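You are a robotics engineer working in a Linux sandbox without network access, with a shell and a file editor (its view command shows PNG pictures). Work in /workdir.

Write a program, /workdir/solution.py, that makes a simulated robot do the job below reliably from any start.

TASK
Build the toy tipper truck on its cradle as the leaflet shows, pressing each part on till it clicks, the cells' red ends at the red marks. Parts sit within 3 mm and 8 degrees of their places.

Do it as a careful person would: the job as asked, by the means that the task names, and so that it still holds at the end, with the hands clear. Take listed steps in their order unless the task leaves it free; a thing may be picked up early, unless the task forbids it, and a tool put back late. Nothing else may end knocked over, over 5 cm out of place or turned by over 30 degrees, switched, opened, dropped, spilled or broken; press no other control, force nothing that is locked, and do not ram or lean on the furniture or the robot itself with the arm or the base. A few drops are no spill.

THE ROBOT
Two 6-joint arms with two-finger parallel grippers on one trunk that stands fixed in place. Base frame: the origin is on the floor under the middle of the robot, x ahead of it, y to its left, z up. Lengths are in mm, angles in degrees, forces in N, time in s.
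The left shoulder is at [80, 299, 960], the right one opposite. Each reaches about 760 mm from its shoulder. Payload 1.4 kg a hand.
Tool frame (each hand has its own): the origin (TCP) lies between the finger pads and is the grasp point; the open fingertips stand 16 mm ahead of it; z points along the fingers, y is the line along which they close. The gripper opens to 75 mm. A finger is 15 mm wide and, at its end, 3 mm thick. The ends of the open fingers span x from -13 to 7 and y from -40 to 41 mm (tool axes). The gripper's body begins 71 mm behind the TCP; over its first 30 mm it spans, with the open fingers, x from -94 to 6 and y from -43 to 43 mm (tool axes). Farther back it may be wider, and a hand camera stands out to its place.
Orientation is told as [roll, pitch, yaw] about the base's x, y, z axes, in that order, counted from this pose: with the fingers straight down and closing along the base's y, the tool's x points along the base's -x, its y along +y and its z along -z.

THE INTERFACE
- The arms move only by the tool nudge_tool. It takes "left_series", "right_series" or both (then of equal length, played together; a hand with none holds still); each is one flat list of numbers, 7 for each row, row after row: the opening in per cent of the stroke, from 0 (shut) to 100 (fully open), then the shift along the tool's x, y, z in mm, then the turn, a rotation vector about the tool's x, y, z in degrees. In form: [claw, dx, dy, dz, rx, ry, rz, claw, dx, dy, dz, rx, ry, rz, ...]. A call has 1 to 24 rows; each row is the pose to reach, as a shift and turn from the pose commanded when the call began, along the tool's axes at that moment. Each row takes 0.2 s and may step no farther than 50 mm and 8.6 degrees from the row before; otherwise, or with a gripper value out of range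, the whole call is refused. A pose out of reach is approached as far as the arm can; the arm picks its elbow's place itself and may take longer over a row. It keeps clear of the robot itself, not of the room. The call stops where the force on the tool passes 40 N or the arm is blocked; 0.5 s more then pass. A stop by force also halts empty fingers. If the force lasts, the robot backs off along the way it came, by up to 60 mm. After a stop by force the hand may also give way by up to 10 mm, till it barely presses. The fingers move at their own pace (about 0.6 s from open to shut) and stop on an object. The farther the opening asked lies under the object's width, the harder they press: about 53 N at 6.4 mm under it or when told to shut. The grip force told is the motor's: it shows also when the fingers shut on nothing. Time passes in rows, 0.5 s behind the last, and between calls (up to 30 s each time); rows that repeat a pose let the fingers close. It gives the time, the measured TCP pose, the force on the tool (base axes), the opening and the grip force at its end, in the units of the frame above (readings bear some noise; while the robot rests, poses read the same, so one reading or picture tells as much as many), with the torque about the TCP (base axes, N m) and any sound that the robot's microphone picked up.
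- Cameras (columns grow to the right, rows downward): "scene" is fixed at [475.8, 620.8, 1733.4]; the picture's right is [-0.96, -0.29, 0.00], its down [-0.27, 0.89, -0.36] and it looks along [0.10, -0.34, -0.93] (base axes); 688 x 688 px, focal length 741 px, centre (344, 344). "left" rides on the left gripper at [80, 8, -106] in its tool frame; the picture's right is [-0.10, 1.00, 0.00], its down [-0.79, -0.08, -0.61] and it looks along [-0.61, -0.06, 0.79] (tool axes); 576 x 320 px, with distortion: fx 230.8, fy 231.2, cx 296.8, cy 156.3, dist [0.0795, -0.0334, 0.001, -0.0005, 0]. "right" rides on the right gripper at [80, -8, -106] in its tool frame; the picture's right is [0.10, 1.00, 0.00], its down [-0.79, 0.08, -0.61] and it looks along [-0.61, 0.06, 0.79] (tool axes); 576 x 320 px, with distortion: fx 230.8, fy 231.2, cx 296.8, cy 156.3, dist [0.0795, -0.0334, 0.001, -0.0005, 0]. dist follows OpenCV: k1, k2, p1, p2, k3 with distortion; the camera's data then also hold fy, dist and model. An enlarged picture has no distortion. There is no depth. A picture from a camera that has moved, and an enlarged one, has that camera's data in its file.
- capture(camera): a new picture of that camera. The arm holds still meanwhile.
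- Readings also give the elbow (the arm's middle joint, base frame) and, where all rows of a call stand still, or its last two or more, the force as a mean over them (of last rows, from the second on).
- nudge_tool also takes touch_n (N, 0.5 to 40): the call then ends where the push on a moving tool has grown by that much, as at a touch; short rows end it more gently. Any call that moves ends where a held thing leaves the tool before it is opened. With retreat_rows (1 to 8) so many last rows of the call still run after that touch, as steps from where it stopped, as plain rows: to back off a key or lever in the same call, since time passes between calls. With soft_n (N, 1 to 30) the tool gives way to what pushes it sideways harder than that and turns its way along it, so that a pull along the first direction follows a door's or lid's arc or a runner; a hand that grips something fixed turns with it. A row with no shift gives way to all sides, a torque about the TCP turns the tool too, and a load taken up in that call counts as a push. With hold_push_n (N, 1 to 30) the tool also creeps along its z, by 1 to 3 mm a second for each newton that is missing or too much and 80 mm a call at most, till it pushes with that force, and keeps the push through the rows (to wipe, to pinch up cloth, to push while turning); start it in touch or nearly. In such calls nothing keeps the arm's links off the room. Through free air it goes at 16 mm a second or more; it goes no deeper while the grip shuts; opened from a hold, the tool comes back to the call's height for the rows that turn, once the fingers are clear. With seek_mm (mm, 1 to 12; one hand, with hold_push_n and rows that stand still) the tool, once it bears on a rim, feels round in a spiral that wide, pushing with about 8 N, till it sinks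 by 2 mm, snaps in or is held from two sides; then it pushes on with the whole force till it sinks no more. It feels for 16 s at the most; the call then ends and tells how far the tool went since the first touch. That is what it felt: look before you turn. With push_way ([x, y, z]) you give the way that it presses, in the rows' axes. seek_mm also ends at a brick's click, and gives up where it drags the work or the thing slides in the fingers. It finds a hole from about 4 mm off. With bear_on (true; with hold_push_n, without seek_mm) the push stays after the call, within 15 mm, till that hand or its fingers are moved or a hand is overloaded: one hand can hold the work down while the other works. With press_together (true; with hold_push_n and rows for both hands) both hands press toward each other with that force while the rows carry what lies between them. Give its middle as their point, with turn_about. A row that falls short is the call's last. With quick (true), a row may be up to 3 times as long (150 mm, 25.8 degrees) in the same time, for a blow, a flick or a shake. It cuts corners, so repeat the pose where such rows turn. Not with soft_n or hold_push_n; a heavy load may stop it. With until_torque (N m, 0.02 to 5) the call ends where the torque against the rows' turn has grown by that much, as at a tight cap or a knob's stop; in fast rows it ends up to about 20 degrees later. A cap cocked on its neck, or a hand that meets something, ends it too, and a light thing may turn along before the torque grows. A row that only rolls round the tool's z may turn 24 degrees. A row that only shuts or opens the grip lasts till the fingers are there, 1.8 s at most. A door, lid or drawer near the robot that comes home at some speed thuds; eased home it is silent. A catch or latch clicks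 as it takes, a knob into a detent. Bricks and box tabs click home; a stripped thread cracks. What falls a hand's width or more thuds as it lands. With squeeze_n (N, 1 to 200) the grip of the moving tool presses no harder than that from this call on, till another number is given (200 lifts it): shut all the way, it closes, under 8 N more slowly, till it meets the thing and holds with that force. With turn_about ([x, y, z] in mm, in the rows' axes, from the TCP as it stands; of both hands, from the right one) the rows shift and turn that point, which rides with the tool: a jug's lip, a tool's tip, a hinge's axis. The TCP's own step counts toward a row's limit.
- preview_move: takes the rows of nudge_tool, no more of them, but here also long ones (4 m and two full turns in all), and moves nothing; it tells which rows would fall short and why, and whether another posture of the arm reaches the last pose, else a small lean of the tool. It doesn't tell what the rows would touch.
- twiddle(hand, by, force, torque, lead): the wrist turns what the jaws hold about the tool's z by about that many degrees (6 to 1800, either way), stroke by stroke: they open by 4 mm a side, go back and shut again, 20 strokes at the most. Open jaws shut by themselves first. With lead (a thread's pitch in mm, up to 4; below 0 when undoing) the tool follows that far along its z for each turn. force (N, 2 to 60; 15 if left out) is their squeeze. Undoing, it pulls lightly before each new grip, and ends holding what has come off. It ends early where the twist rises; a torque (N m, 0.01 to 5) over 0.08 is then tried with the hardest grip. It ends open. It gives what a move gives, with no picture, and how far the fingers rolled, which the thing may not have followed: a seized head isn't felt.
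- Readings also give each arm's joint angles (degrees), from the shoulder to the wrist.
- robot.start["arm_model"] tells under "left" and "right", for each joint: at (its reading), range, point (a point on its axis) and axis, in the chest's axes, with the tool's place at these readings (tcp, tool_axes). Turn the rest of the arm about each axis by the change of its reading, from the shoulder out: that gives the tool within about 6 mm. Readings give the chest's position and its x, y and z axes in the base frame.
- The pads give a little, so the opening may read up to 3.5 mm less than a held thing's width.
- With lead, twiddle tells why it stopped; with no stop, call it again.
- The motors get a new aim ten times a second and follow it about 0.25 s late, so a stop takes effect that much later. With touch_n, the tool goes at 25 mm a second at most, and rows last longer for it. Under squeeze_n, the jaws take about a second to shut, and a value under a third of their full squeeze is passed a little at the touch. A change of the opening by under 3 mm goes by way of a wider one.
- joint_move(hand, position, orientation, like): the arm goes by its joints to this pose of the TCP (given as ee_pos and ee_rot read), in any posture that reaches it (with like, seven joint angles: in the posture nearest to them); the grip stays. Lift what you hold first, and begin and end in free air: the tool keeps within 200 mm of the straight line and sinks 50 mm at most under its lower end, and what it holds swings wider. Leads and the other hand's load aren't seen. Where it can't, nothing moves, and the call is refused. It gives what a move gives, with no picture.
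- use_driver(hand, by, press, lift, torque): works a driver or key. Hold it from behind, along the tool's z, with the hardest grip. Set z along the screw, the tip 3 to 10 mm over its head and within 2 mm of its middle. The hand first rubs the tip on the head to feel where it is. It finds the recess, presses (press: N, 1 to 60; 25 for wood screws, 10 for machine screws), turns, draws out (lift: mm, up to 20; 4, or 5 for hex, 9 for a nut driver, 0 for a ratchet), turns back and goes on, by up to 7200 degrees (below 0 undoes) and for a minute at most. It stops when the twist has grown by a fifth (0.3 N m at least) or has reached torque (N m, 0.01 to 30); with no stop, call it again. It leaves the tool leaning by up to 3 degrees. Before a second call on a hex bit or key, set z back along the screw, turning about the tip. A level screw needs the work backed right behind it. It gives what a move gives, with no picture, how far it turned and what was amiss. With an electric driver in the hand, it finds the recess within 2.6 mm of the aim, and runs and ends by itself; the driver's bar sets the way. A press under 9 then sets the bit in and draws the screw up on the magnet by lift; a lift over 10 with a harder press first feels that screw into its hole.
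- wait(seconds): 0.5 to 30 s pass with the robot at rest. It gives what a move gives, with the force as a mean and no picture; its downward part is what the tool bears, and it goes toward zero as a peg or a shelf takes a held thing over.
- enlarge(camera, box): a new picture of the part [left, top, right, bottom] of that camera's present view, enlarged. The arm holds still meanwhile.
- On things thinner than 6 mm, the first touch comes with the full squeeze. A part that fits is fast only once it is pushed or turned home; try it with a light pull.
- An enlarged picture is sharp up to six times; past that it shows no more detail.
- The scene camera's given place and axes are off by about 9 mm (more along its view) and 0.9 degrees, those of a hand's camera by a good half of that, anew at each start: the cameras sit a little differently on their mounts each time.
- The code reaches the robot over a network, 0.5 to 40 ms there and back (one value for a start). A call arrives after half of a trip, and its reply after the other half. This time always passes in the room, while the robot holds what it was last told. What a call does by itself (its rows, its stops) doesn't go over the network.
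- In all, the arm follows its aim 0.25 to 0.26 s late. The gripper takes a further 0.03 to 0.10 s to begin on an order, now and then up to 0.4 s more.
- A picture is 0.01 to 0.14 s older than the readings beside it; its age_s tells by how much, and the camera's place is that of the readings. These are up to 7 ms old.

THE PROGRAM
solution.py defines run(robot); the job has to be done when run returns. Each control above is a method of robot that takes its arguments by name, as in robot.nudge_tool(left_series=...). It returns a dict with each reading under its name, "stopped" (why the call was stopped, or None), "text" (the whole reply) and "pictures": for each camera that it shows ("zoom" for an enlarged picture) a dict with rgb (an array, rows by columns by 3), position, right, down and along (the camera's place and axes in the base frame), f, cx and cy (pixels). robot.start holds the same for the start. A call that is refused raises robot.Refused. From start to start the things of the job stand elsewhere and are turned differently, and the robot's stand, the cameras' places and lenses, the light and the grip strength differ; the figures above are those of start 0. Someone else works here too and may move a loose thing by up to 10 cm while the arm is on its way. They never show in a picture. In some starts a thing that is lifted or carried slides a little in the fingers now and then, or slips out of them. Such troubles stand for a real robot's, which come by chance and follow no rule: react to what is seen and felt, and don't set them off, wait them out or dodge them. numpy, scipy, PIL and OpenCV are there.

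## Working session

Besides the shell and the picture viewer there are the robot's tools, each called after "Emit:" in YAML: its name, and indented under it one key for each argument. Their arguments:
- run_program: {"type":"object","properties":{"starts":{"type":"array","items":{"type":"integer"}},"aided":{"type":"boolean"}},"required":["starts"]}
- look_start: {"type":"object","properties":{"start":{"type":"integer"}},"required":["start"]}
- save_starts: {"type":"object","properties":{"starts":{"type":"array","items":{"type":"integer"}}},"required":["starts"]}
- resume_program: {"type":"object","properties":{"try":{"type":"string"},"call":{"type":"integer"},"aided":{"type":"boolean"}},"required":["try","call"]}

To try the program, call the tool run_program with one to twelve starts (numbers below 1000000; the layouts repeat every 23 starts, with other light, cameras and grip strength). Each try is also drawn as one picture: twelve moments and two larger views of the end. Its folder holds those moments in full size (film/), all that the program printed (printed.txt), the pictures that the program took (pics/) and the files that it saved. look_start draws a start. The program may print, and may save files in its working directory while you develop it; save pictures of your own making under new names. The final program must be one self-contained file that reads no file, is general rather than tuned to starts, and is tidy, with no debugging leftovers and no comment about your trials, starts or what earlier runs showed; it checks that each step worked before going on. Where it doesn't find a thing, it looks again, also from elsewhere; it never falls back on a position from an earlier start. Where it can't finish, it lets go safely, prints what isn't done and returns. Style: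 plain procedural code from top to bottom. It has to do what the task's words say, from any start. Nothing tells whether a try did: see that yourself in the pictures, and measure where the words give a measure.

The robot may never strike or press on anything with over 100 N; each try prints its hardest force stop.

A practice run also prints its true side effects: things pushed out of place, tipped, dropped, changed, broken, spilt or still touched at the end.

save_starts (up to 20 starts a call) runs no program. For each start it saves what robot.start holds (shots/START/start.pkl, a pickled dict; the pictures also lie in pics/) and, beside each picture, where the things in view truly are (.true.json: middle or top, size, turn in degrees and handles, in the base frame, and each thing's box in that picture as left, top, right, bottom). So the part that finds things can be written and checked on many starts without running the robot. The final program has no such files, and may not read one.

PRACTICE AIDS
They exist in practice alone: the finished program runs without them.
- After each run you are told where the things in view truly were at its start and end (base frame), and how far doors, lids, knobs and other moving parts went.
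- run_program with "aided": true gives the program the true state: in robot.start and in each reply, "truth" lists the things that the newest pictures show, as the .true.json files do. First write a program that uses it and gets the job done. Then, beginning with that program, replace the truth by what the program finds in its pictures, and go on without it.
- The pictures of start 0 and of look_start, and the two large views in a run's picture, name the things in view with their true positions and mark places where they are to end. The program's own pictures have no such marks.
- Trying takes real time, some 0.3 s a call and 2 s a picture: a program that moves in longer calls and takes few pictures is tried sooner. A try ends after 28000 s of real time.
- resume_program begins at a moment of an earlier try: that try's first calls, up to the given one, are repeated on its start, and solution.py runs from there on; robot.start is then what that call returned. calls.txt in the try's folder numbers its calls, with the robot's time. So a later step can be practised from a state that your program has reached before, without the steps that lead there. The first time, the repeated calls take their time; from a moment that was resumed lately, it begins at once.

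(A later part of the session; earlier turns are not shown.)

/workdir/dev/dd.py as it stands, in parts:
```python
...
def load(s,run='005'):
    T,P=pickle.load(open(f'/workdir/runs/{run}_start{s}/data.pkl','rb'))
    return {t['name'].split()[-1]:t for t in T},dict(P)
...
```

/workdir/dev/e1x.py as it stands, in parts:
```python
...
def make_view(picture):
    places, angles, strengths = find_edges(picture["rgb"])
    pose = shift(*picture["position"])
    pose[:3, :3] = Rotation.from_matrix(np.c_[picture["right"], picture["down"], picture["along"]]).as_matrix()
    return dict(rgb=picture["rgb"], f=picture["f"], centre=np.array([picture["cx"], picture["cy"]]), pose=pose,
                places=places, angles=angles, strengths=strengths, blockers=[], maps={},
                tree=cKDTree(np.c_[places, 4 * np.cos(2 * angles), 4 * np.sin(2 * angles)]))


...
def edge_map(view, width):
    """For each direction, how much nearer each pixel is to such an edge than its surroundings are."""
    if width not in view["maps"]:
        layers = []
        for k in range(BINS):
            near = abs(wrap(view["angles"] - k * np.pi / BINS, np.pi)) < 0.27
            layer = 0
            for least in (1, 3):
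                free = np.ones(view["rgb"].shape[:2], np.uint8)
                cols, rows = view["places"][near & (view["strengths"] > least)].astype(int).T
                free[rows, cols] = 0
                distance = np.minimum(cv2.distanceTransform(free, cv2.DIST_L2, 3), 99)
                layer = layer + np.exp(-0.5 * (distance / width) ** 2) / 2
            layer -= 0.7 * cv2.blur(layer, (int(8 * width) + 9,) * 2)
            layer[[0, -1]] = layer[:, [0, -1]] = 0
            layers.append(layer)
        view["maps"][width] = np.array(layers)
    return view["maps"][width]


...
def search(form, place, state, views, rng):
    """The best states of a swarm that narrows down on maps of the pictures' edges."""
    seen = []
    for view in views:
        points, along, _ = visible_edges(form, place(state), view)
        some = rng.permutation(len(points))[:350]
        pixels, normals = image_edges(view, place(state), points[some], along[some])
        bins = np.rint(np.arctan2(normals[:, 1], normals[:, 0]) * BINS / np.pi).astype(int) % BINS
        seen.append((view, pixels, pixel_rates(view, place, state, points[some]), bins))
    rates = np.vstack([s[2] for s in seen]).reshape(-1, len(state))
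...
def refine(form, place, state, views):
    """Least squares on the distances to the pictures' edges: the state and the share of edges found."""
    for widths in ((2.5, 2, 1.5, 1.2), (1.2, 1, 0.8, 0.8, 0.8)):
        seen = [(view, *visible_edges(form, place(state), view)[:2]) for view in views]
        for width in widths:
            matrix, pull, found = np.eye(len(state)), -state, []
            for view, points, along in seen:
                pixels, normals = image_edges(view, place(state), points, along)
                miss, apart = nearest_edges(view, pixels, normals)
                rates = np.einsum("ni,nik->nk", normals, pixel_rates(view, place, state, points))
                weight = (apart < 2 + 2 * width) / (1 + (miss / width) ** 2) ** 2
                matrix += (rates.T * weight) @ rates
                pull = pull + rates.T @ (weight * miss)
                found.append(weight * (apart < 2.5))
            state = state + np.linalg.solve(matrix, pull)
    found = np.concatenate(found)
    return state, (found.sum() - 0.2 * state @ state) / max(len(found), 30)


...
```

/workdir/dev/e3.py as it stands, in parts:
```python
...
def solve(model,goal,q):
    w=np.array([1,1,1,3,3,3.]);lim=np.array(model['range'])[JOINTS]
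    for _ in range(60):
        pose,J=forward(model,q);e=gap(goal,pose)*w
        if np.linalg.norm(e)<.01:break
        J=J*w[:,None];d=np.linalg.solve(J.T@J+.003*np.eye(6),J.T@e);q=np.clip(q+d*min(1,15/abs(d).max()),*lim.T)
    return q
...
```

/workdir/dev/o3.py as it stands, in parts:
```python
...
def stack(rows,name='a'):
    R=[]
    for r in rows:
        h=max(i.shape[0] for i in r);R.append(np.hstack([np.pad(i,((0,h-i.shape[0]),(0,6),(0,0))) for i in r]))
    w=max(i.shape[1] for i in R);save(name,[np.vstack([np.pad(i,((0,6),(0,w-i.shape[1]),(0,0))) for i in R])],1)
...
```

View /workdir/v/a.png

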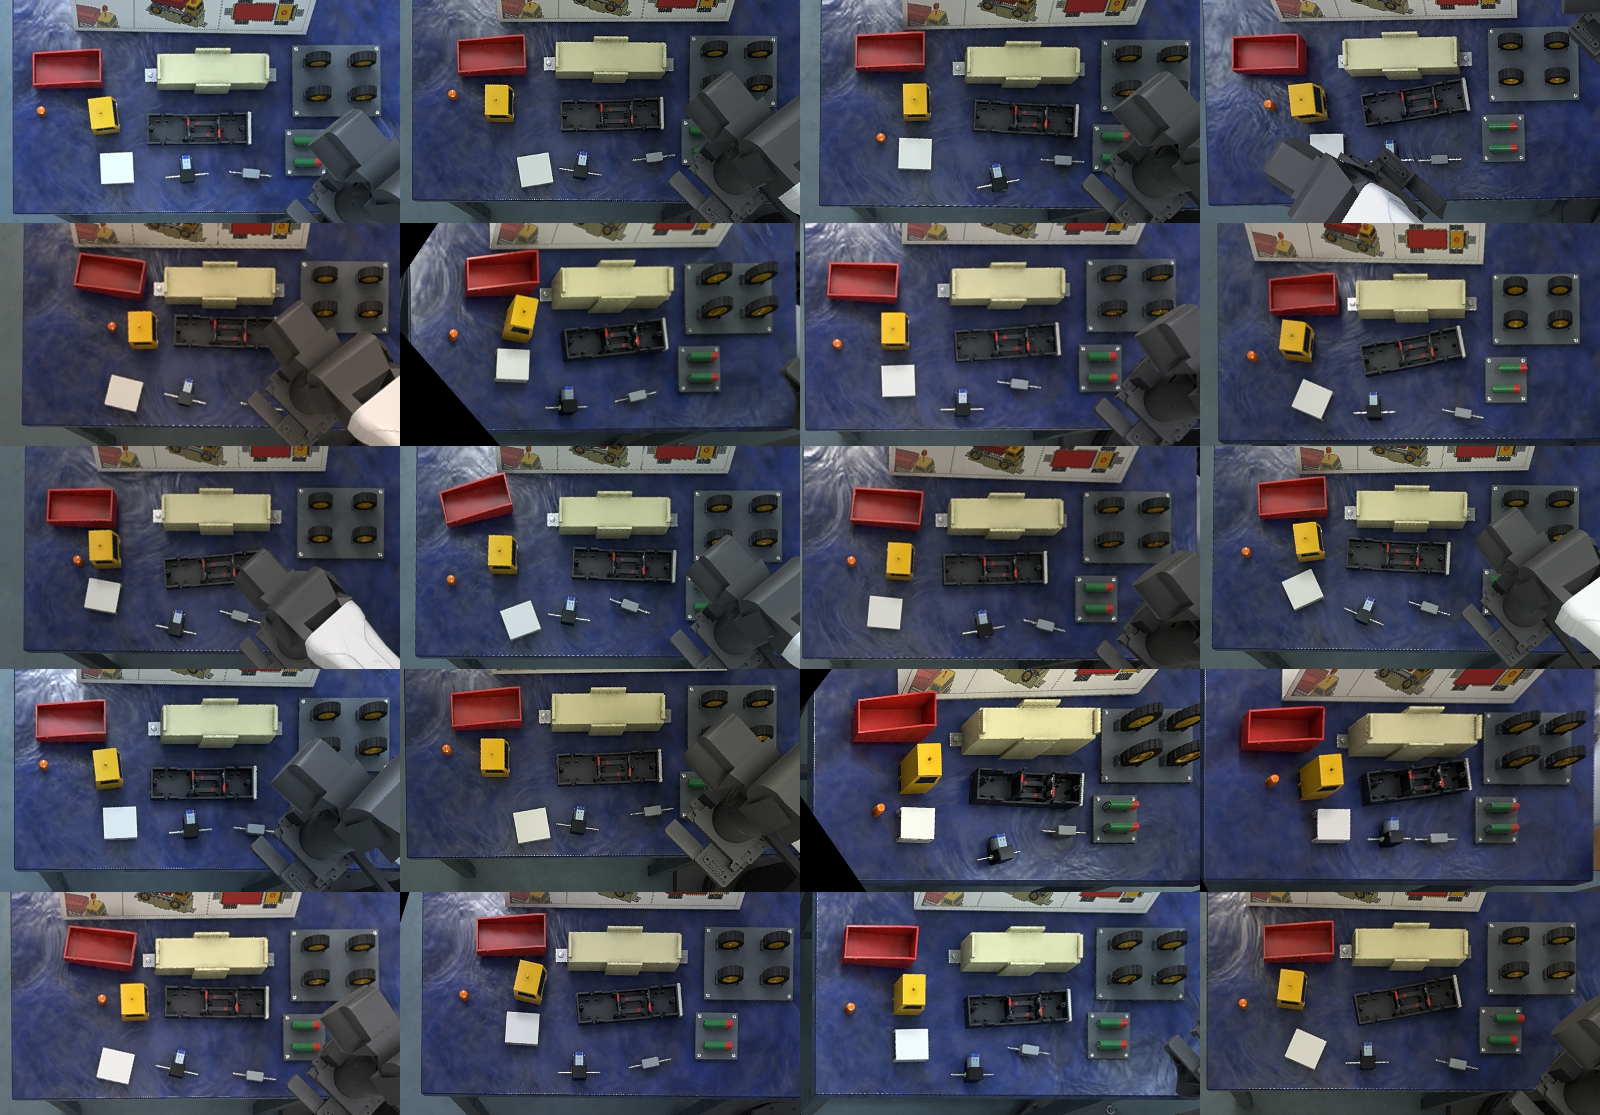

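```bash
mkdir -p /workdir/src && cd /workdir/src && cat > 0_head.py <<'E'
"""Builds the toy tipper truck on its cradle with the left arm.

Lengths are in mm and angles in degrees. Places are told in the cradle's frame: the origin lies on the
table under the cradle's middle, x points to the truck's front, y to the leaflet and z up.
"""
from types import SimpleNamespace

import cv2
import numpy as np
from scipy.spatial import ConvexHull, cKDTree
from scipy.spatial.transform import Rotation

# ---------------------------------------------------------------- poses (4 x 4 matrices)


def shift(x=0.0, y=0.0, z=0.0):
    pose = np.eye(4)
    pose[:3, 3] = x, y, z
    return pose


def turn(x=0.0, y=0.0, z=0.0):
    pose = np.eye(4)
    pose[:3, :3] = Rotation.from_euler("xyz", [x, y, z], degrees=True).as_matrix()
    return pose


def from_axes(origin, *axes):
    pose = shift(*origin)
    pose[:3, :3] = Rotation.from_matrix(np.transpose(axes)).as_matrix()
    return pose


def from_six(six):
    """Pose from a shift and a rotation vector."""
    pose = shift(*six[:3])
    pose[:3, :3] = cv2.Rodrigues(np.radians(np.array(six[3:], float)))[0]
    return pose


def to_six(pose):
    return np.r_[pose[:3, 3], Rotation.from_matrix(pose[:3, :3]).as_rotvec(degrees=True)]


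def inv(pose):
    return np.linalg.inv(pose)


def apply(pose, points):
    return np.asarray(points, float) @ pose[:3, :3].T + pose[:3, 3]


def gap(goal, pose):
    """The shift and the turn that take a pose to a goal, along the axes that both are told in."""
    return np.r_[(goal - pose)[:3, 3], to_six(goal @ inv(pose))[3:]]


def heading(pose):
    return np.degrees(np.arctan2(pose[1, 0], pose[0, 0]))


def wrap(angle, period=360):
    return (angle + period / 2) % period - period / 2


def length(vector):
    return np.linalg.norm(vector, axis=-1)


E
cat > 1_shapes.py <<'E'
# ---------------------------------------------------------------- shapes: lists of convex solids


def box(x0, x1, y0, y1, z0, z1, bevel=0.0):
    cuts = bevel * (1 - np.eye(3)) if bevel else np.zeros((1, 3))
    return np.array([(x, y, z) for a, b, c in cuts for x in (x0 + a, x1 - a)
                     for y in (y0 + b, y1 - b) for z in (z0 + c, z1 - c)], float)


def prism(axis, a0, a1, outline):
    """An outline in the two other coordinates, drawn out along an axis."""
    return np.array([np.insert(np.array(p, float), axis, a) for a in (a0, a1) for p in outline])


def round_bar(axis, centre, *rings):
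    """A solid of revolution; each ring is (place along the axis, radius)."""
    angles = np.arange(20) * np.pi / 10
    circle = np.c_[np.cos(angles), np.sin(angles)] * 1.008
    return np.vstack([np.insert(centre + r * circle, axis, a, 1) for a, r in rings])


def mirrored(*solids, by=(1, -1, 1)):
    return list(solids) + [s * by for s in solids]


def shape(solids):
    """Edges with the normals of their two faces, and the bounding planes of each solid."""
    ends, normals, planes, first = [], [], [], 0
    for points in solids:
        hull = ConvexHull(points)
        for face, neighbours in enumerate(hull.neighbors):
            for corner, other in enumerate(neighbours):
                pair = hull.equations[[face, other], :3]
                if face < other and pair[0] @ pair[1] < 0.9999:
                    ends.append(np.delete(hull.simplices[face], corner) + first)
                    normals.append(pair)
        planes.append(np.unique(hull.equations.round(4), axis=0))
        first += len(points)
    return SimpleNamespace(solids=solids, corners=np.vstack(solids), ends=np.array(ends),
                           normals=np.array(normals), planes=planes)


def edge_points(form, eye, spacing):
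    """Points on the creases and outlines that face the eye, and the directions of their edges."""
    a, b = form.corners[form.ends.T]
    front = np.einsum("eki,ei->ek", form.normals, eye - a) > 0
    crease = np.einsum("ei,ei->e", form.normals[:, 0], form.normals[:, 1]) < 0.9
    shown = np.flatnonzero((front[:, 0] != front[:, 1]) | (crease & front[:, 0]))
    span = length(np.cross(b - a, eye - a)) / length(eye - (a + b) / 2) ** 2
    count = np.minimum(span[shown] / spacing + shown * 0.618 % 1, 200).astype(int)
    edges = np.repeat(shown, count)
    order = np.arange(len(edges)) - np.repeat(np.cumsum(count) - count, count)
    along = (b - a)[edges]
    return a[edges] + along * ((order + 0.5) / np.repeat(count, count))[:, None], along / length(along)[:, None]


def hidden(points, eye, form):
    """Which points a shape hides from the eye, all in the shape's frame."""
    result = np.zeros(len(points), bool)
    rays = eye - points
    for solid, planes in zip(form.solids, form.planes):
        middle = solid.mean(0)
        near = length(np.cross(rays, middle - points)) < length(solid - middle).max() * length(rays)
        near = np.flatnonzero(near & ~result)
        depth = points[near] @ planes[:, :3].T + planes[:, 3] + 0.08
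        rate = rays[near] @ planes[:, :3].T
        cross = -depth / np.where(abs(rate) < 1e-9, 1e-9, rate)
        enter = np.where(rate <= -1e-9, cross, 0).max(1, initial=0)
        leave = np.where(rate > -1e-9, cross, 1).min(1, initial=1)
        result[near] = enter < leave
    return result


E
cat > 2_parts.py <<'E'
# ---------------------------------------------------------------- the things of the job


def cradle_solids():
    end_lip = prism(1, -20.2, 20.2, [(90.6, 40), (90.6, 43), (92.6, 46), (97, 46), (97, 40)])
    side_lip = prism(0, -30, 30, [(27.2, 40), (27.2, 43.3), (29.2, 46.3), (33, 46.3), (33, 40)])
    block = box(-97.3, 97.3, -25.9, 25.9, -2, 40.2, 1.5)
    block[:, 2] = block[:, 2].clip(0)
    return ([block] + mirrored(end_lip, box(97.3, 118.8, -12, 12, 0, 2.5), by=(-1, 1, 1))
            + mirrored(side_lip, box(-30, 30, 25, 33, 0, 40)))


def chassis_solids():
    def wall(x0, x1, lead0, lead1):
        return prism(1, 22.6, 25.6, [(x0, 3), (x0, 17.4 - 1.8 * lead0), (x0 + lead0, 17.5),
                                     (x1 - lead1, 17.5), (x1, 17.4 - 1.8 * lead1), (x1, 3)])

    def post(x, y, top):
        return [round_bar(2, (x, y), (3, 3.5), (top, 3.5)), round_bar(2, (x, y), (top, 2), (top + 3, 2), (top + 4, 1))]

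    solids = [box(-90, 90, -25.6, 25.6, 0, 3), box(90, 96, -29.5, 29.5, 8, 16, 1)]
    solids += mirrored(box(87, 90, -22.6, 22.6, 3, 17.5), by=(-1, 1, 1))
    solids += mirrored(wall(-90, -64, 0, 2.5), wall(-60, -44, 2.5, 0), wall(42, 58, 0, 2.5), wall(62, 90, 2.5, 0),
                       box(-44, 42, 22.6, 25.6, 3, 11.3), box(-64, -60, 22.6, 25.6, 3, 7.8),
                       box(58, 62, 22.6, 25.6, 3, 7.8), box(-10, 31, 7.3, 13.9, 3, 11), *post(-23.6, 19, 30))
    solids += post(-82.3, 0, 30) + post(46, 0, 19) + post(80, 0, 19)
    return solids + [box(-18.5, -15.5, -21, 21, 3, 20.6), box(36.5, 39.5, -21, 21, 3, 20.6)]


def axle_solids():
    return [box(-8, 8, -15, 15, 0, 14, 1), round_bar(1, (0, 7), (-40, 1.5), (40, 1.5))]


def gearbox_solids():
    motor = round_bar(0, (0, 13.5), (10, 9.5), (34.6, 9.5))
    motor[:, 2] = motor[:, 2].clip(6.5, 20.5)
    return [box(-12.8, 10.2, -13, 13, 0, 23, 1.2), box(10.2, 24, -11.7, 11.7, 0, 3.3), motor,
            round_bar(1, (0, 7), (-13.4, 4), (13.4, 4)), round_bar(1, (0, 7), (-40, 1.5), (40, 1.5))]


def cell_solids():
    return [round_bar(0, (0, 0), (-24.4, 7), (12.7, 7)), round_bar(0, (0, 0), (12.7, 7), (24.4, 7))]


def cover_solids():
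    return [box(-28.8, 28.8, -26.8, 26.8, 18.3, 20.3)] + mirrored(box(-28.8, 28.8, 23.5, 26.8, 4.5, 18.3))


def wheel_solids():
    return [round_bar(1, (0, 0), (-7.85, 21.8), (7.85, 21.8)), round_bar(1, (0, 0), (-7.95, 13), (7.95, 13))]


def cab_solids():
    body = prism(1, -26, 26, [(-24, 6.4), (-24, 50.4), (15.5, 50.4), (23, 25.5), (23, 6.4)])
    window = prism(1, 26, 26.2, [(-17, 29.6), (-17, 45.4), (11.8, 45.4), (17, 29.6)])
    peg = round_bar(2, (-5, 0), (50.4, 2.3), (54.5, 2.3), (55.5, 1.3))
    return [body, peg] + mirrored(window, box(-24, 23, 23.2, 26, 0, 6.4))


def bed_solids():
    side = prism(1, 26, 29, [(-61, 9.2), (-61, 25.8), (42, 41.8), (61, 41.8), (61, 9.2)])
    return [box(-61, 61, -29, 29, 7, 9.2), box(58, 61, -26, 26, 9.2, 41.8),
            box(-61, -58, -26, 26, 9.2, 25.8)] + mirrored(side)


def beacon_solids():
    return [round_bar(2, (0, 0), (0, 8), (11.3, 8), (16.2, 6.5))]


def kind(solids, spots, rest=0.0, period=360):
    """spots: coloured points seen from above, the first one over the origin. rest: the origin's height
    as the thing lies ready. period: the turn about z after which it looks the same."""
    form = shape(solids)
    return SimpleNamespace(form=form, spots=spots, rest=rest, period=period,
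                           low=form.corners.min(0), high=form.corners.max(0))


def patch(colour, xs, ys, z):
    return [(colour, (x, y, z)) for x in xs for y in ys]


KINDS = dict(
    cradle=kind(cradle_solids(), patch("cream", (0, -85, 85), (0, -18, 18), 40), period=180),
    chassis=kind(chassis_solids(), patch("black", (0, -78, -45, 70), (0, -16, 16), 10)
                 + patch("light", (93,), (-22, -8, 8, 22), 16)),
    axle=kind(axle_solids(), patch("light", (0, -4, 4), (0, -10, 10), 14), period=180),
    gearbox=kind(gearbox_solids(), patch("black", (0, -7), (0, -7, 7), 23) + patch("light", (16, 22), (-2, 2), 20)),
    cell=kind(cell_solids(), patch("green", (0, -10, -18), (0,), 4) + patch("red", (17, 20), (0,), 4), rest=12.5),
    cover=kind(cover_solids(), patch("white", (0, -23, 23), (0, -21, 21), 20), period=180),
    wheel=kind(wheel_solids(), patch("black", (0,), (0, -3, 3), 21) + patch("black", (-14, 14), (-3, 3), 16),
               rest=27.5, period=180),
    cab=kind(cab_solids(), patch("yellow", (0, -18, 10), (0, -20, 20), 50) + patch("black", (18,), (-12, 0, 12), 40)),
    bed=kind(bed_solids(), patch("red", (0, -50, 50), (0, -20, 20), 22)),
    beacon=kind(beacon_solids(), patch("orange", (0, -4, 4), (0, -4, 4), 12), period=1),
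)

# Ranges of hue, saturation and value.
COLOURS = dict(cream=(25, 95, 0.1, 0.6, 0.4, 1), yellow=(32, 62, 0.55, 1, 0.3, 1), orange=(8, 38, 0.5, 1, 0.35, 1),
               red=(-25, 14, 0.4, 1, 0.2, 1), green=(95, 175, 0.25, 1, 0.12, 1), white=(-60, 300, 0, 0.25, 0.55, 1),
               light=(-60, 300, 0, 0.35, 0.3, 1), black=(-60, 300, 0, 0.5, 0, 0.3))

E
cat > 3_see.py <<'E'
# ---------------------------------------------------------------- fitting shapes to pictures

BINS = 12


def find_edges(rgb):
    """Sub-pixel edge points of a picture, the angles of their normals and their strengths."""
    image = cv2.GaussianBlur(rgb.astype(np.float32), (0, 0), 1.0)
    gx, gy = (cv2.Sobel(image, -1, dx, 1 - dx) / 8 for dx in (1, 0))
    xx, xy, yy = (cv2.GaussianBlur(m.mean(2), (0, 0), 0.6) for m in (gx * gx, gx * gy, gy * gy))
    angle = np.arctan2(2 * xy, xx - yy) / 2
    strength = np.sqrt(np.hypot(xx - yy, 2 * xy))
    floor = np.maximum(2.2 * np.percentile(strength, 40), 0.5 + 0.007 * image.mean(2))
    rows, cols = np.indices(strength.shape, np.float32)
    nx, ny = np.cos(angle), np.sin(angle)
    ahead, behind = (cv2.remap(strength, cols + s * nx, rows + s * ny, cv2.INTER_LINEAR) for s in (1, -1))
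    ridge = (strength > floor) & (strength > ahead) & (strength >= behind)
    ridge[:2] = ridge[-2:] = ridge[:, :2] = ridge[:, -2:] = False
    off = (ahead - behind)[ridge] / (2 * (2 * strength - ahead - behind)[ridge])
    places = np.c_[cols[ridge] + off * nx[ridge], rows[ridge] + off * ny[ridge]] + 0.5
    return places, angle[ridge], (strength / floor)[ridge]


def edge_keys(pixels, angles):
    return np.c_[pixels, 4 * np.cos(2 * angles), 4 * np.sin(2 * angles)]


def make_view(picture):
    places, angles, strengths = find_edges(picture["rgb"])
    return SimpleNamespace(rgb=picture["rgb"], size=np.array(picture["rgb"].shape[1::-1]), f=picture["f"],
                           centre=np.array([picture["cx"], picture["cy"]]),
                           pose=from_axes(*(picture[k] for k in ("position", "right", "down", "along"))),
                           places=places, angles=angles, strengths=strengths,
                           tree=cKDTree(edge_keys(places, angles)), blockers=[], maps={})


def project(view, points):
    local = apply(inv(view.pose), points)
    return view.centre + view.f * local[..., :2] / np.maximum(local[..., 2:], 1)


def cells_of(view, pixels):
    """Rows and columns of pixels; those outside the picture fall on its rim."""
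    return tuple(pixels[..., k].clip(0, view.size[k] - 1).astype(int) for k in (1, 0))


def colour_map(view, colour):
    if colour not in view.maps:
        hsv = cv2.cvtColor(cv2.GaussianBlur(view.rgb.astype(np.float32) / 255, (0, 0), 0.8), cv2.COLOR_RGB2HSV)
        hsv[..., 0] = (hsv[..., 0] + 60) % 360 - 60
        mask = ((hsv >= COLOURS[colour][::2]) & (hsv <= np.add(COLOURS[colour][1::2], 0.001))).all(2)
        mask[[0, -1]] = mask[:, [0, -1]] = False
        view.maps[colour] = mask
    return view.maps[colour]


def edge_map(view, width):
    """For each direction, how much nearer each pixel is to such an edge than its surroundings are."""
    if width not in view.maps:
        layers = []
        for k in range(BINS):
            near = abs(wrap(view.angles - k * np.pi / BINS, np.pi)) < 0.27
            layer = 0
            for least in (1, 3):
                free = np.ones(view.rgb.shape[:2], np.uint8)
                free[cells_of(view, view.places[near & (view.strengths > least)])] = 0
                distance = np.minimum(cv2.distanceTransform(free, cv2.DIST_L2, 3), 10 * width)
                layer = layer + np.exp(-0.5 * (distance / width) ** 2) / 2
            layer -= 0.7 * cv2.blur(layer, (int(8 * width) + 9,) * 2)
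            layer[[0, -1]] = layer[:, [0, -1]] = 0
            layers.append(layer)
        view.maps[width] = np.array(layers)
    return view.maps[width]


def in_sight(view, points, blockers):
    """The numbers of the points that lie in the picture and behind none of the blockers."""
    pixels = project(view, points)
    keep = np.flatnonzero(((pixels > 3) & (pixels < view.size - 3)).all(1))
    for form, place in blockers:
        keep = keep[~hidden(apply(inv(place), points[keep]), apply(inv(place), view.pose[:3, 3]), form)]
    return keep


def visible_edges(form, pose, view):
    """Points about 4 pixels apart on the edges that a view shows, and their directions (shape's frame)."""
    points, along = edge_points(form, apply(inv(pose), view.pose[:3, 3]), 4 / view.f)
    keep = in_sight(view, apply(pose, points), view.blockers + [(form, pose)])
    return points[keep], along[keep]


def image_edges(view, points, along):
    """Pixels of edge points and the angles of their edges' normals in the picture."""
    pixels = project(view, points)
    tangent = project(view, points + 0.1 * along) - pixels
    return pixels, np.arctan2(tangent[..., 0], -tangent[..., 1])


def match_edges(view, pixels, angles):
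    """For each edge point: its normal, the miss along it to the nearest like edge of the picture, and how
    far off that edge is. An edge of the picture counts only for the nearest of two that run side by side."""
    normals = np.c_[np.cos(angles), np.sin(angles)]
    keys = edge_keys(pixels, angles)
    apart, index = view.tree.query(keys)
    miss = ((view.places[index] - pixels) * normals).sum(1)
    hits = pixels + normals * miss[:, None]
    rivals = cKDTree(keys).query(edge_keys(hits, angles), k=4)[1].clip(0, len(keys) - 1)
    offset = hits[:, None] - pixels[rivals]
    across = abs((offset * normals[rivals]).sum(2))
    beside = (length(offset) ** 2 - across ** 2 < 7) & (abs(np.cos(angles[rivals] - angles[:, None])) > 0.95)
    taken = (beside & (across + 0.3 < abs(miss)[:, None])).any(1)
    return normals, miss, np.where(taken, 99, apart)


def pixel_rates(view, place, state, points):
    pixels = project(view, apply(place(state), points))
    return np.stack([(project(view, apply(place(state + 0.01 * e), points)) - pixels) / 0.01
                     for e in np.eye(len(state))], -1)


def direction_bins(angles):
    return np.rint(angles * BINS / np.pi).astype(int) % BINS


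def search(form, place, count, views):
    """The best states of a swarm that narrows down on maps of the pictures' edges."""
    rng, start, seen = np.random.default_rng(0), np.zeros(count), []
    pose = place(start)
    for view in views:
        points, along = visible_edges(form, pose, view)
        some = rng.permutation(len(points))[:350]
        pixels, angles = image_edges(view, apply(pose, points[some]), along[some] @ pose[:3, :3].T)
        seen.append((view, pixels, pixel_rates(view, place, start, points[some]), direction_bins(angles)))
    rates = np.vstack([s[2] for s in seen]).reshape(-1, count)
    if len(rates) < 20:
        return []
    sensitivity = rates.T @ rates / len(rates)
    swarm = rng.normal(size=(3000, count)) * 1.2
    for width in [w for w in (8, 5, 3) if w ** 2 < np.trace(sensitivity)] + [2, 1.3]:
        score = -1.5 * (swarm ** 2).sum(1)
        for view, pixels, rate, bins in seen:
            moved = pixels + (swarm @ rate.reshape(-1, count).T).reshape(len(swarm), -1, 2)
            score += edge_map(view, width)[(bins, *cells_of(view, moved))].sum(1)
        best = swarm[np.argsort(-score)[:100]]
        spread = np.linalg.cholesky(np.linalg.inv(sensitivity / (0.5 * width) ** 2 + 4 * np.eye(count)))
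        swarm = np.vstack([best, np.repeat(best, 12, 0) + rng.normal(size=(1200, count)) @ spread.T])
    chosen = []
    for state in best:
        if all((state - other) @ sensitivity @ (state - other) > 4 for other in chosen):
            chosen.append(state)
    return chosen[:3]


def refine(form, place, state, views):
    """Least squares on the distances to the pictures' edges."""
    for widths in ((2.5, 2, 1.5, 1.2), (1.2, 1, 0.8, 0.8, 0.8)):
        seen = [(view, *visible_edges(form, place(state), view)) for view in views]
        for width in widths:
            information, pull, found, pose = np.eye(len(state)), -state, np.zeros(0), place(state)
            for view, points, along in (s for s in seen if len(s[1]) > 4):
                pixels, angles = image_edges(view, apply(pose, points), along @ pose[:3, :3].T)
                normals, miss, apart = match_edges(view, pixels, angles)
                rates = np.einsum("ni,nik->nk", normals, pixel_rates(view, place, state, points))
                scale = view.f / length(apply(pose, points) - view.pose[:3, 3])
                width_here = width * np.maximum(1, 0.4 * scale)
                fits = (apart < 2 + 2 * width_here) / (1 + (miss / width_here) ** 2) ** 2
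                weight = fits / (0.6 + (0.6 * scale) ** 2)
                information += (rates.T * weight) @ rates
                pull = pull + rates.T @ (weight * miss)
                found = np.r_[found, fits * (apart < 2 + width_here)]
            state = state + np.linalg.solve(information, pull)
    return SimpleNamespace(pose=place(state), state=state, information=information, count=len(found),
                           share=(found.sum() - 0.5 * state @ state) / max(len(found), 30))


def fit(form, pose, views, spread, pivot=None):
    """Fit a shape to pictures. spread: how far it may be off along and about the pivot's axes,
    as six figures or as the columns of a matrix. The result's share tells how much of its edges is there."""
    pivot = pose if pivot is None else pivot
    axes = spread if np.ndim(spread) == 2 else np.diag(spread)[:, np.array(spread) > 0]
    rest = inv(pivot) @ pose

    def place(state):
        return pivot @ from_six(axes @ state) @ rest

    starts = [np.zeros(axes.shape[1])] + search(form, place, axes.shape[1], views)
    return max((refine(form, place, state, views) for state in starts), key=lambda result: result.share)


def colour_share(view, name, pose):
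    """How many of a thing's coloured spots show, less how much of its main colour lies all round it."""
    colours, points = zip(*KINDS[name].spots)
    pixels = project(view, apply(pose, points))
    shown = [colour_map(view, colours[k])[cells_of(view, pixels[k])]
             for k in in_sight(view, apply(pose, points), view.blockers)]
    outline = cv2.convexHull(project(view, apply(pose, KINDS[name].form.corners)).astype(np.float32))[:, 0]
    outward = outline - outline.mean(0)
    around = outline + outward / length(outward)[:, None] * 5 * view.f / length((pose - view.pose)[:3, 3])
    return np.sum(shown) / max(len(shown), 1) - 0.7 * colour_map(view, colours[0])[cells_of(view, around)].mean()


def detect(view, name, places, count=1):
    """The likeliest poses of a kind of thing that rests on the table near any of these places, with scores."""
    thing = KINDS[name]
    colours, spots = zip(*thing.spots)
    places = places + [0, 0, thing.rest]
    places = places[colour_map(view, colours[0])[cells_of(view, project(view, places + spots[0]))]]
    above = np.array([0.01, 0.01, 2000.0])
    points, along = edge_points(thing.form, above, 0.0005)
    some = np.random.default_rng(0).permutation(np.flatnonzero(~hidden(points, above, thing.form)))[:90]
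    rated = []
    for angle in np.arange(0, thing.period, 7.5):
        turned = turn(z=angle)
        shown = np.mean([colour_map(view, colour)[cells_of(view, project(view, places + spot))]
                         for colour, spot in zip(colours, apply(turned, spots))], 0)
        likely = shown > 0.62
        pixels, angles = image_edges(view, places[likely, None] + apply(turned, points[some]), apply(turned, along[some]))
        score = edge_map(view, 2)[(direction_bins(angles), *cells_of(view, pixels))].mean(1) + 0.5 * shown[likely]
        rated.append(np.c_[score, places[likely], np.full(len(score), angle)])
    rated, results = np.vstack(rated), []
    while len(rated) and len(results) < 5 + 2 * count:
        best = rated[rated[:, 0].argmax()]
        rated = rated[(length(rated[:, 1:3] - best[1:3]) > 14) | (abs(wrap(rated[:, 4] - best[4], thing.period)) > 50)]
        result = fit(thing.form, shift(*best[1:4]) @ turn(z=best[4]), [view], (3, 3, 0, 0, 0, 5 * (thing.period > 1)))
        results.append((result.share + colour_share(view, name, result.pose), result.pose))
    chosen = []
    for score, pose in sorted(results, key=lambda result: -result[0]):
        if all(length((pose - other)[:2, 3]) > 13 for _, other in chosen):
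            chosen.append((score, pose))
    return chosen


E
cat > ../dev/d1.py <<'E'
import sys,pickle,json,time,glob
exec(''.join(open(f'/workdir/src/{n}.py').read() for n in('0_head','1_shapes','2_parts','3_see')))
np.set_printoptions(suppress=True,precision=1,linewidth=250)
WB=shift(601,175.8,748)@turn(z=-135)
for s in eval(sys.argv[1]):
    if s<0: T,P=pickle.load(open(f'/workdir/runs/005_start{-s-1}/data.pkl','rb'));p=dict(P)['scene']
    else: p=pickle.load(open(f'/workdir/shots/{s}/start.pkl','rb'))['pictures']['scene'];T=json.load(open(f'/workdir/shots/{s}/pics/000_scene.true.json'))['things']
    t=time.time();v=make_view(p)
    g=np.mgrid[150:900:3,-400:900:3,748:749].reshape(3,-1).T*1.;g=g[length(g[:,:2]-[60,300])<800]
    c=detect(v,'cradle',g);W=c[0][1]
    if abs(wrap(heading(W)+135))>90:W=W@turn(z=180)
    v.pose=inv(W)@v.pose;g=apply(inv(W),g);g=g[g[:,1]<60];o=f"{s} cr {c[0][0]:.2f}/{c[1][0] if len(c)>1 else 0:.2f} {gap(W,WB)[[0,1,5]]}"
    for n in list(KINDS)[1:]:
        k=dict(wheel=4,cell=2).get(n,1);r=detect(v,n,g,k);tr=[x for x in T if x['name'].endswith(n)]
        o+=f' |{n[:3]} '
        for sc,pose in r[:k]:
            cen=apply(pose,(KINDS[n].low+KINDS[n].high)/2)
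            e=min([(length((apply(inv(WB),x['centre'])-cen)[:2]),abs(wrap(x['yaw']+135-heading(pose),KINDS[n].period))) for x in tr],default=(-1,0))
            o+=f"{sc:.2f}"+(f"!{e[0]:.0f},{e[1]:.0f}" if e[0]>8 or e[1]>6 or e[0]<0 else '')+' '
        o+=f"/{r[k][0]:.2f}" if len(r)>k else ''
    print(o,f'{time.time()-t:.0f}s',flush=True)
E
cd ../dev; export OMP_NUM_THREADS=1 OPENBLAS_NUM_THREADS=1; python3 d1.py "[-1,-2,-3,-7,-11,-12,23,26,28,29]" > o1.txt 2>&1 & python3 d1.py "[30,33,46,48,49,50,51,52,53]"; wait; cat o1.txt
```

```text
30 cr 1.38/0.79 [-15.8  14.3   0.4] |cha 0.96!35,170 /0.89 |axl 1.18 /1.09 |gea 1.38 /1.00 |cel 1.68 1.61  |cov 1.73 /0.77 |whe 1.29!484,39 1.27!491,39 1.25 1.21 /1.19 |cab 1.37 /1.01 |bed 1.53 /1.35 |bea 1.29  45s
33 cr 1.42/0.90 [ 3.6 19.7 -0.3] |cha 1.03!202,88 /0.82 |axl 1.47 /1.22 |gea 1.28 /0.92 |cel 1.50 1.40!4,8  |cov 1.67 /1.14 |whe 1.31 1.08!439,4 1.05!264,11 1.04 /0.99 |cab 1.26!6,180 /1.12 |bed 1.56 /1.07 |bea 1.36  71s
46 cr 1.33/0.85 [  6.7 -15.8   0.1] |cha 1.07 /0.82 |axl 1.46 /1.19 |gea 1.29 /1.10 |cel  |cov 1.60!208,2 /1.55 |whe 1.52!9,0 1.46 1.46!8,1 1.01!256,25 /0.99 |cab 1.47 /1.06 |bed 1.29 /0.96 |bea 1.14  43s
48 cr 1.32/0.82 [-10.5  -9.   -0. ] |cha 1.01!72,97 /0.94 |axl 1.45 /0.83 |gea 1.03!11,82 /1.02 |cel 1.40!8,0 1.00!9,2 /0.40 |cov 1.51 /1.13 |whe 1.45!11,1 1.36!9,0 1.34!12,2 1.08!247,16 /1.08 |cab 1.31 /1.08 |bed 1.38 /1.06 |bea 1.47 /1.00 42s
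49 cr 1.43/0.89 [ 2.8 11.2 -0.4] |cha 0.99!157,95 /0.90 |axl 1.08 /1.01 |gea 1.25 /1.10 |cel 1.29 1.24!10,0  |cov 1.65 /0.98 |whe 1.49 1.32 1.21!383,37 1.17 /1.11 |cab 1.31 /0.88 |bed 1.37 /1.30 |bea 1.36 /0.97 53s
50 cr 1.48/0.88 [3.1 2.7 0.5] |cha 0.75!264,125 /0.72 |axl 1.46 /1.08 |gea 1.44 /0.95 |cel 1.49 1.49  |cov 1.77 /1.08 |whe 1.51 1.42 1.36 1.28 /1.14 |cab 1.27 /1.06 |bed 1.62 /1.00 |bea 1.37 /0.92 47s
51 cr 1.43/0.91 [ -8.  -19.3  -0.6] |cha 1.06 /0.82 |axl 1.57 /1.23 |gea 1.44 /1.05 |cel 1.72 1.61  |cov 1.60 /1.27 |whe 1.41 1.30!519,44 1.26!514,45 1.26 /1.23 |cab 1.44 /1.08 |bed 1.36 /0.93 |bea 1.09  45s
52 cr 1.43/0.85 [ -1.7 -11.1  -0.3] |cha 1.33 /0.90 |axl 1.55 /1.07 |gea 1.48 /1.11 |cel 1.50 1.44  |cov 1.64 /1.34 |whe 1.42 1.40 1.33 1.31 /1.01 |cab 1.44 /0.97 |bed 1.51 /0.94 |bea 1.15  44s
53 cr 1.45/0.95 [17.1 -5.1 -0.2] |cha 0.91!284,11 /0.72 |axl 1.47 /1.21 |gea 1.16 /0.92 |cel 1.56 1.55  |cov 1.73 /1.12 |whe 1.22 1.22 1.12 1.08 /0.99 |cab 1.33!7,179 /1.22 |bed 1.53 /0.99 |bea 1.37  74s
-1 cr 1.46/0.89 [-0.  -0.6  0.2] |cha 1.29 /0.71 |axl 1.46 /1.21 |gea 1.48 /1.09 |cel 1.83 1.69  |cov 1.67 /1.34 |whe 1.57 1.44 1.42 1.41!134,23 /1.19 |cab 1.42 /1.16 |bed 1.55 /1.10 |bea 1.08  46s
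-2 cr 1.32/0.68 [27.   0.7  0.9] |cha 1.10 /1.01 |axl 1.43 /0.99 |gea 1.41 /1.15 |cel 1.52 1.51  |cov 1.57!5,90 /1.53 |whe 1.35 1.23!257,12 1.19 1.16 /1.13 |cab 1.26!10,180 /1.16 |bed 1.33 /0.94 |bea 1.11  54s
-3 cr 1.47/0.91 [-9.8 -9.1  1.5] |cha 1.03 /0.93 |axl 1.44 /1.02 |gea 1.17!253,177 /1.16 |cel 1.64 1.51  |cov 1.69 /1.09 |whe 1.50 1.40 1.35 1.34 /1.26 |cab 1.49 /1.06 |bed 1.55 /0.93 |bea 1.17  29s
-7 cr 1.38/0.81 [  1.8 -18.3   1.2] |cha 1.30 /0.82 |axl 1.10 /0.91 |gea 1.52 /1.14 |cel 1.56 1.49  |cov 1.51 /1.32 |whe 1.54 1.52 1.52 1.41 /1.16 |cab 1.38 /1.11 |bed 1.46 /1.06 |bea 1.25 /0.85 43s
-11 cr 1.35/0.85 [-6.4  7.3 -1. ] |cha 0.90!298,21 /0.90 |axl 1.52 /1.16 |gea 1.39 /1.08 |cel 1.66 1.55  |cov 1.52 /1.19 |whe 1.31 1.30!469,20 1.27 1.12 /0.99 |cab 1.22 /1.17 |bed 1.37 /1.08 |bea 1.45 /1.08 33s
-12 cr 1.42/0.87 [13.9 -2.8  0.3] |cha 0.75!211,92 /0.73 |axl 1.25 /1.07 |gea 1.44 /1.02 |cel 1.66 1.60  |cov 1.61 /0.84 |whe 1.26 1.20 1.16!222,11 1.06 /0.99 |cab 1.42 /1.07 |bed 1.50 /1.10 |bea 1.29 /0.79 50s
23 cr 1.46/0.91 [-8.3  8.9  0.3] |cha 1.19!2,179 /0.79 |axl 1.46 /1.21 |gea 1.40 /1.14 |cel 1.50  |cov 1.74 /1.43 |whe 1.48 1.45 1.42 1.38 /1.22 |cab 1.44 /0.84 |bed 1.50 /0.77 |bea 1.25  35s
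26 cr 1.39/0.87 [18.9 -2.9  1.2] |cha 0.85!5,178 /0.83 |axl 1.15!405,44 /0.97 |gea 0.92!280,179 /0.87 |cel 1.61 1.43  |cov 1.66!264,0 /1.27 |whe 1.34!285,48 1.24 1.23!380,32 1.22 /1.22 |cab 1.48 /0.74 |bed 1.40 /1.27 |bea 1.41  46s
28 cr 1.32/0.85 [3.3 7.3 0.7] |cha 1.03!176,84 /1.03 |axl 1.53 /1.16 |gea 1.39 /1.05 |cel 1.65 1.61  |cov 1.65 /1.28 |whe 1.30 1.30 1.29!558,81 1.08 /1.08 |cab 1.25 /1.10 |bed 1.33 /1.11 |bea 1.43 /0.93 40s
29 cr 1.40/0.90 [10.4  7.5  0.4] |cha 0.85 /0.72 |axl 1.50 /1.34 |gea 1.37 /0.86 |cel 1.66 1.45  |cov 1.61!3,89 /1.52 |whe 1.20 1.11 1.11 1.06!259,13 /0.97 |cab 1.16 /1.02 |bed 1.55 /0.97 |bea 1.09  46s
```

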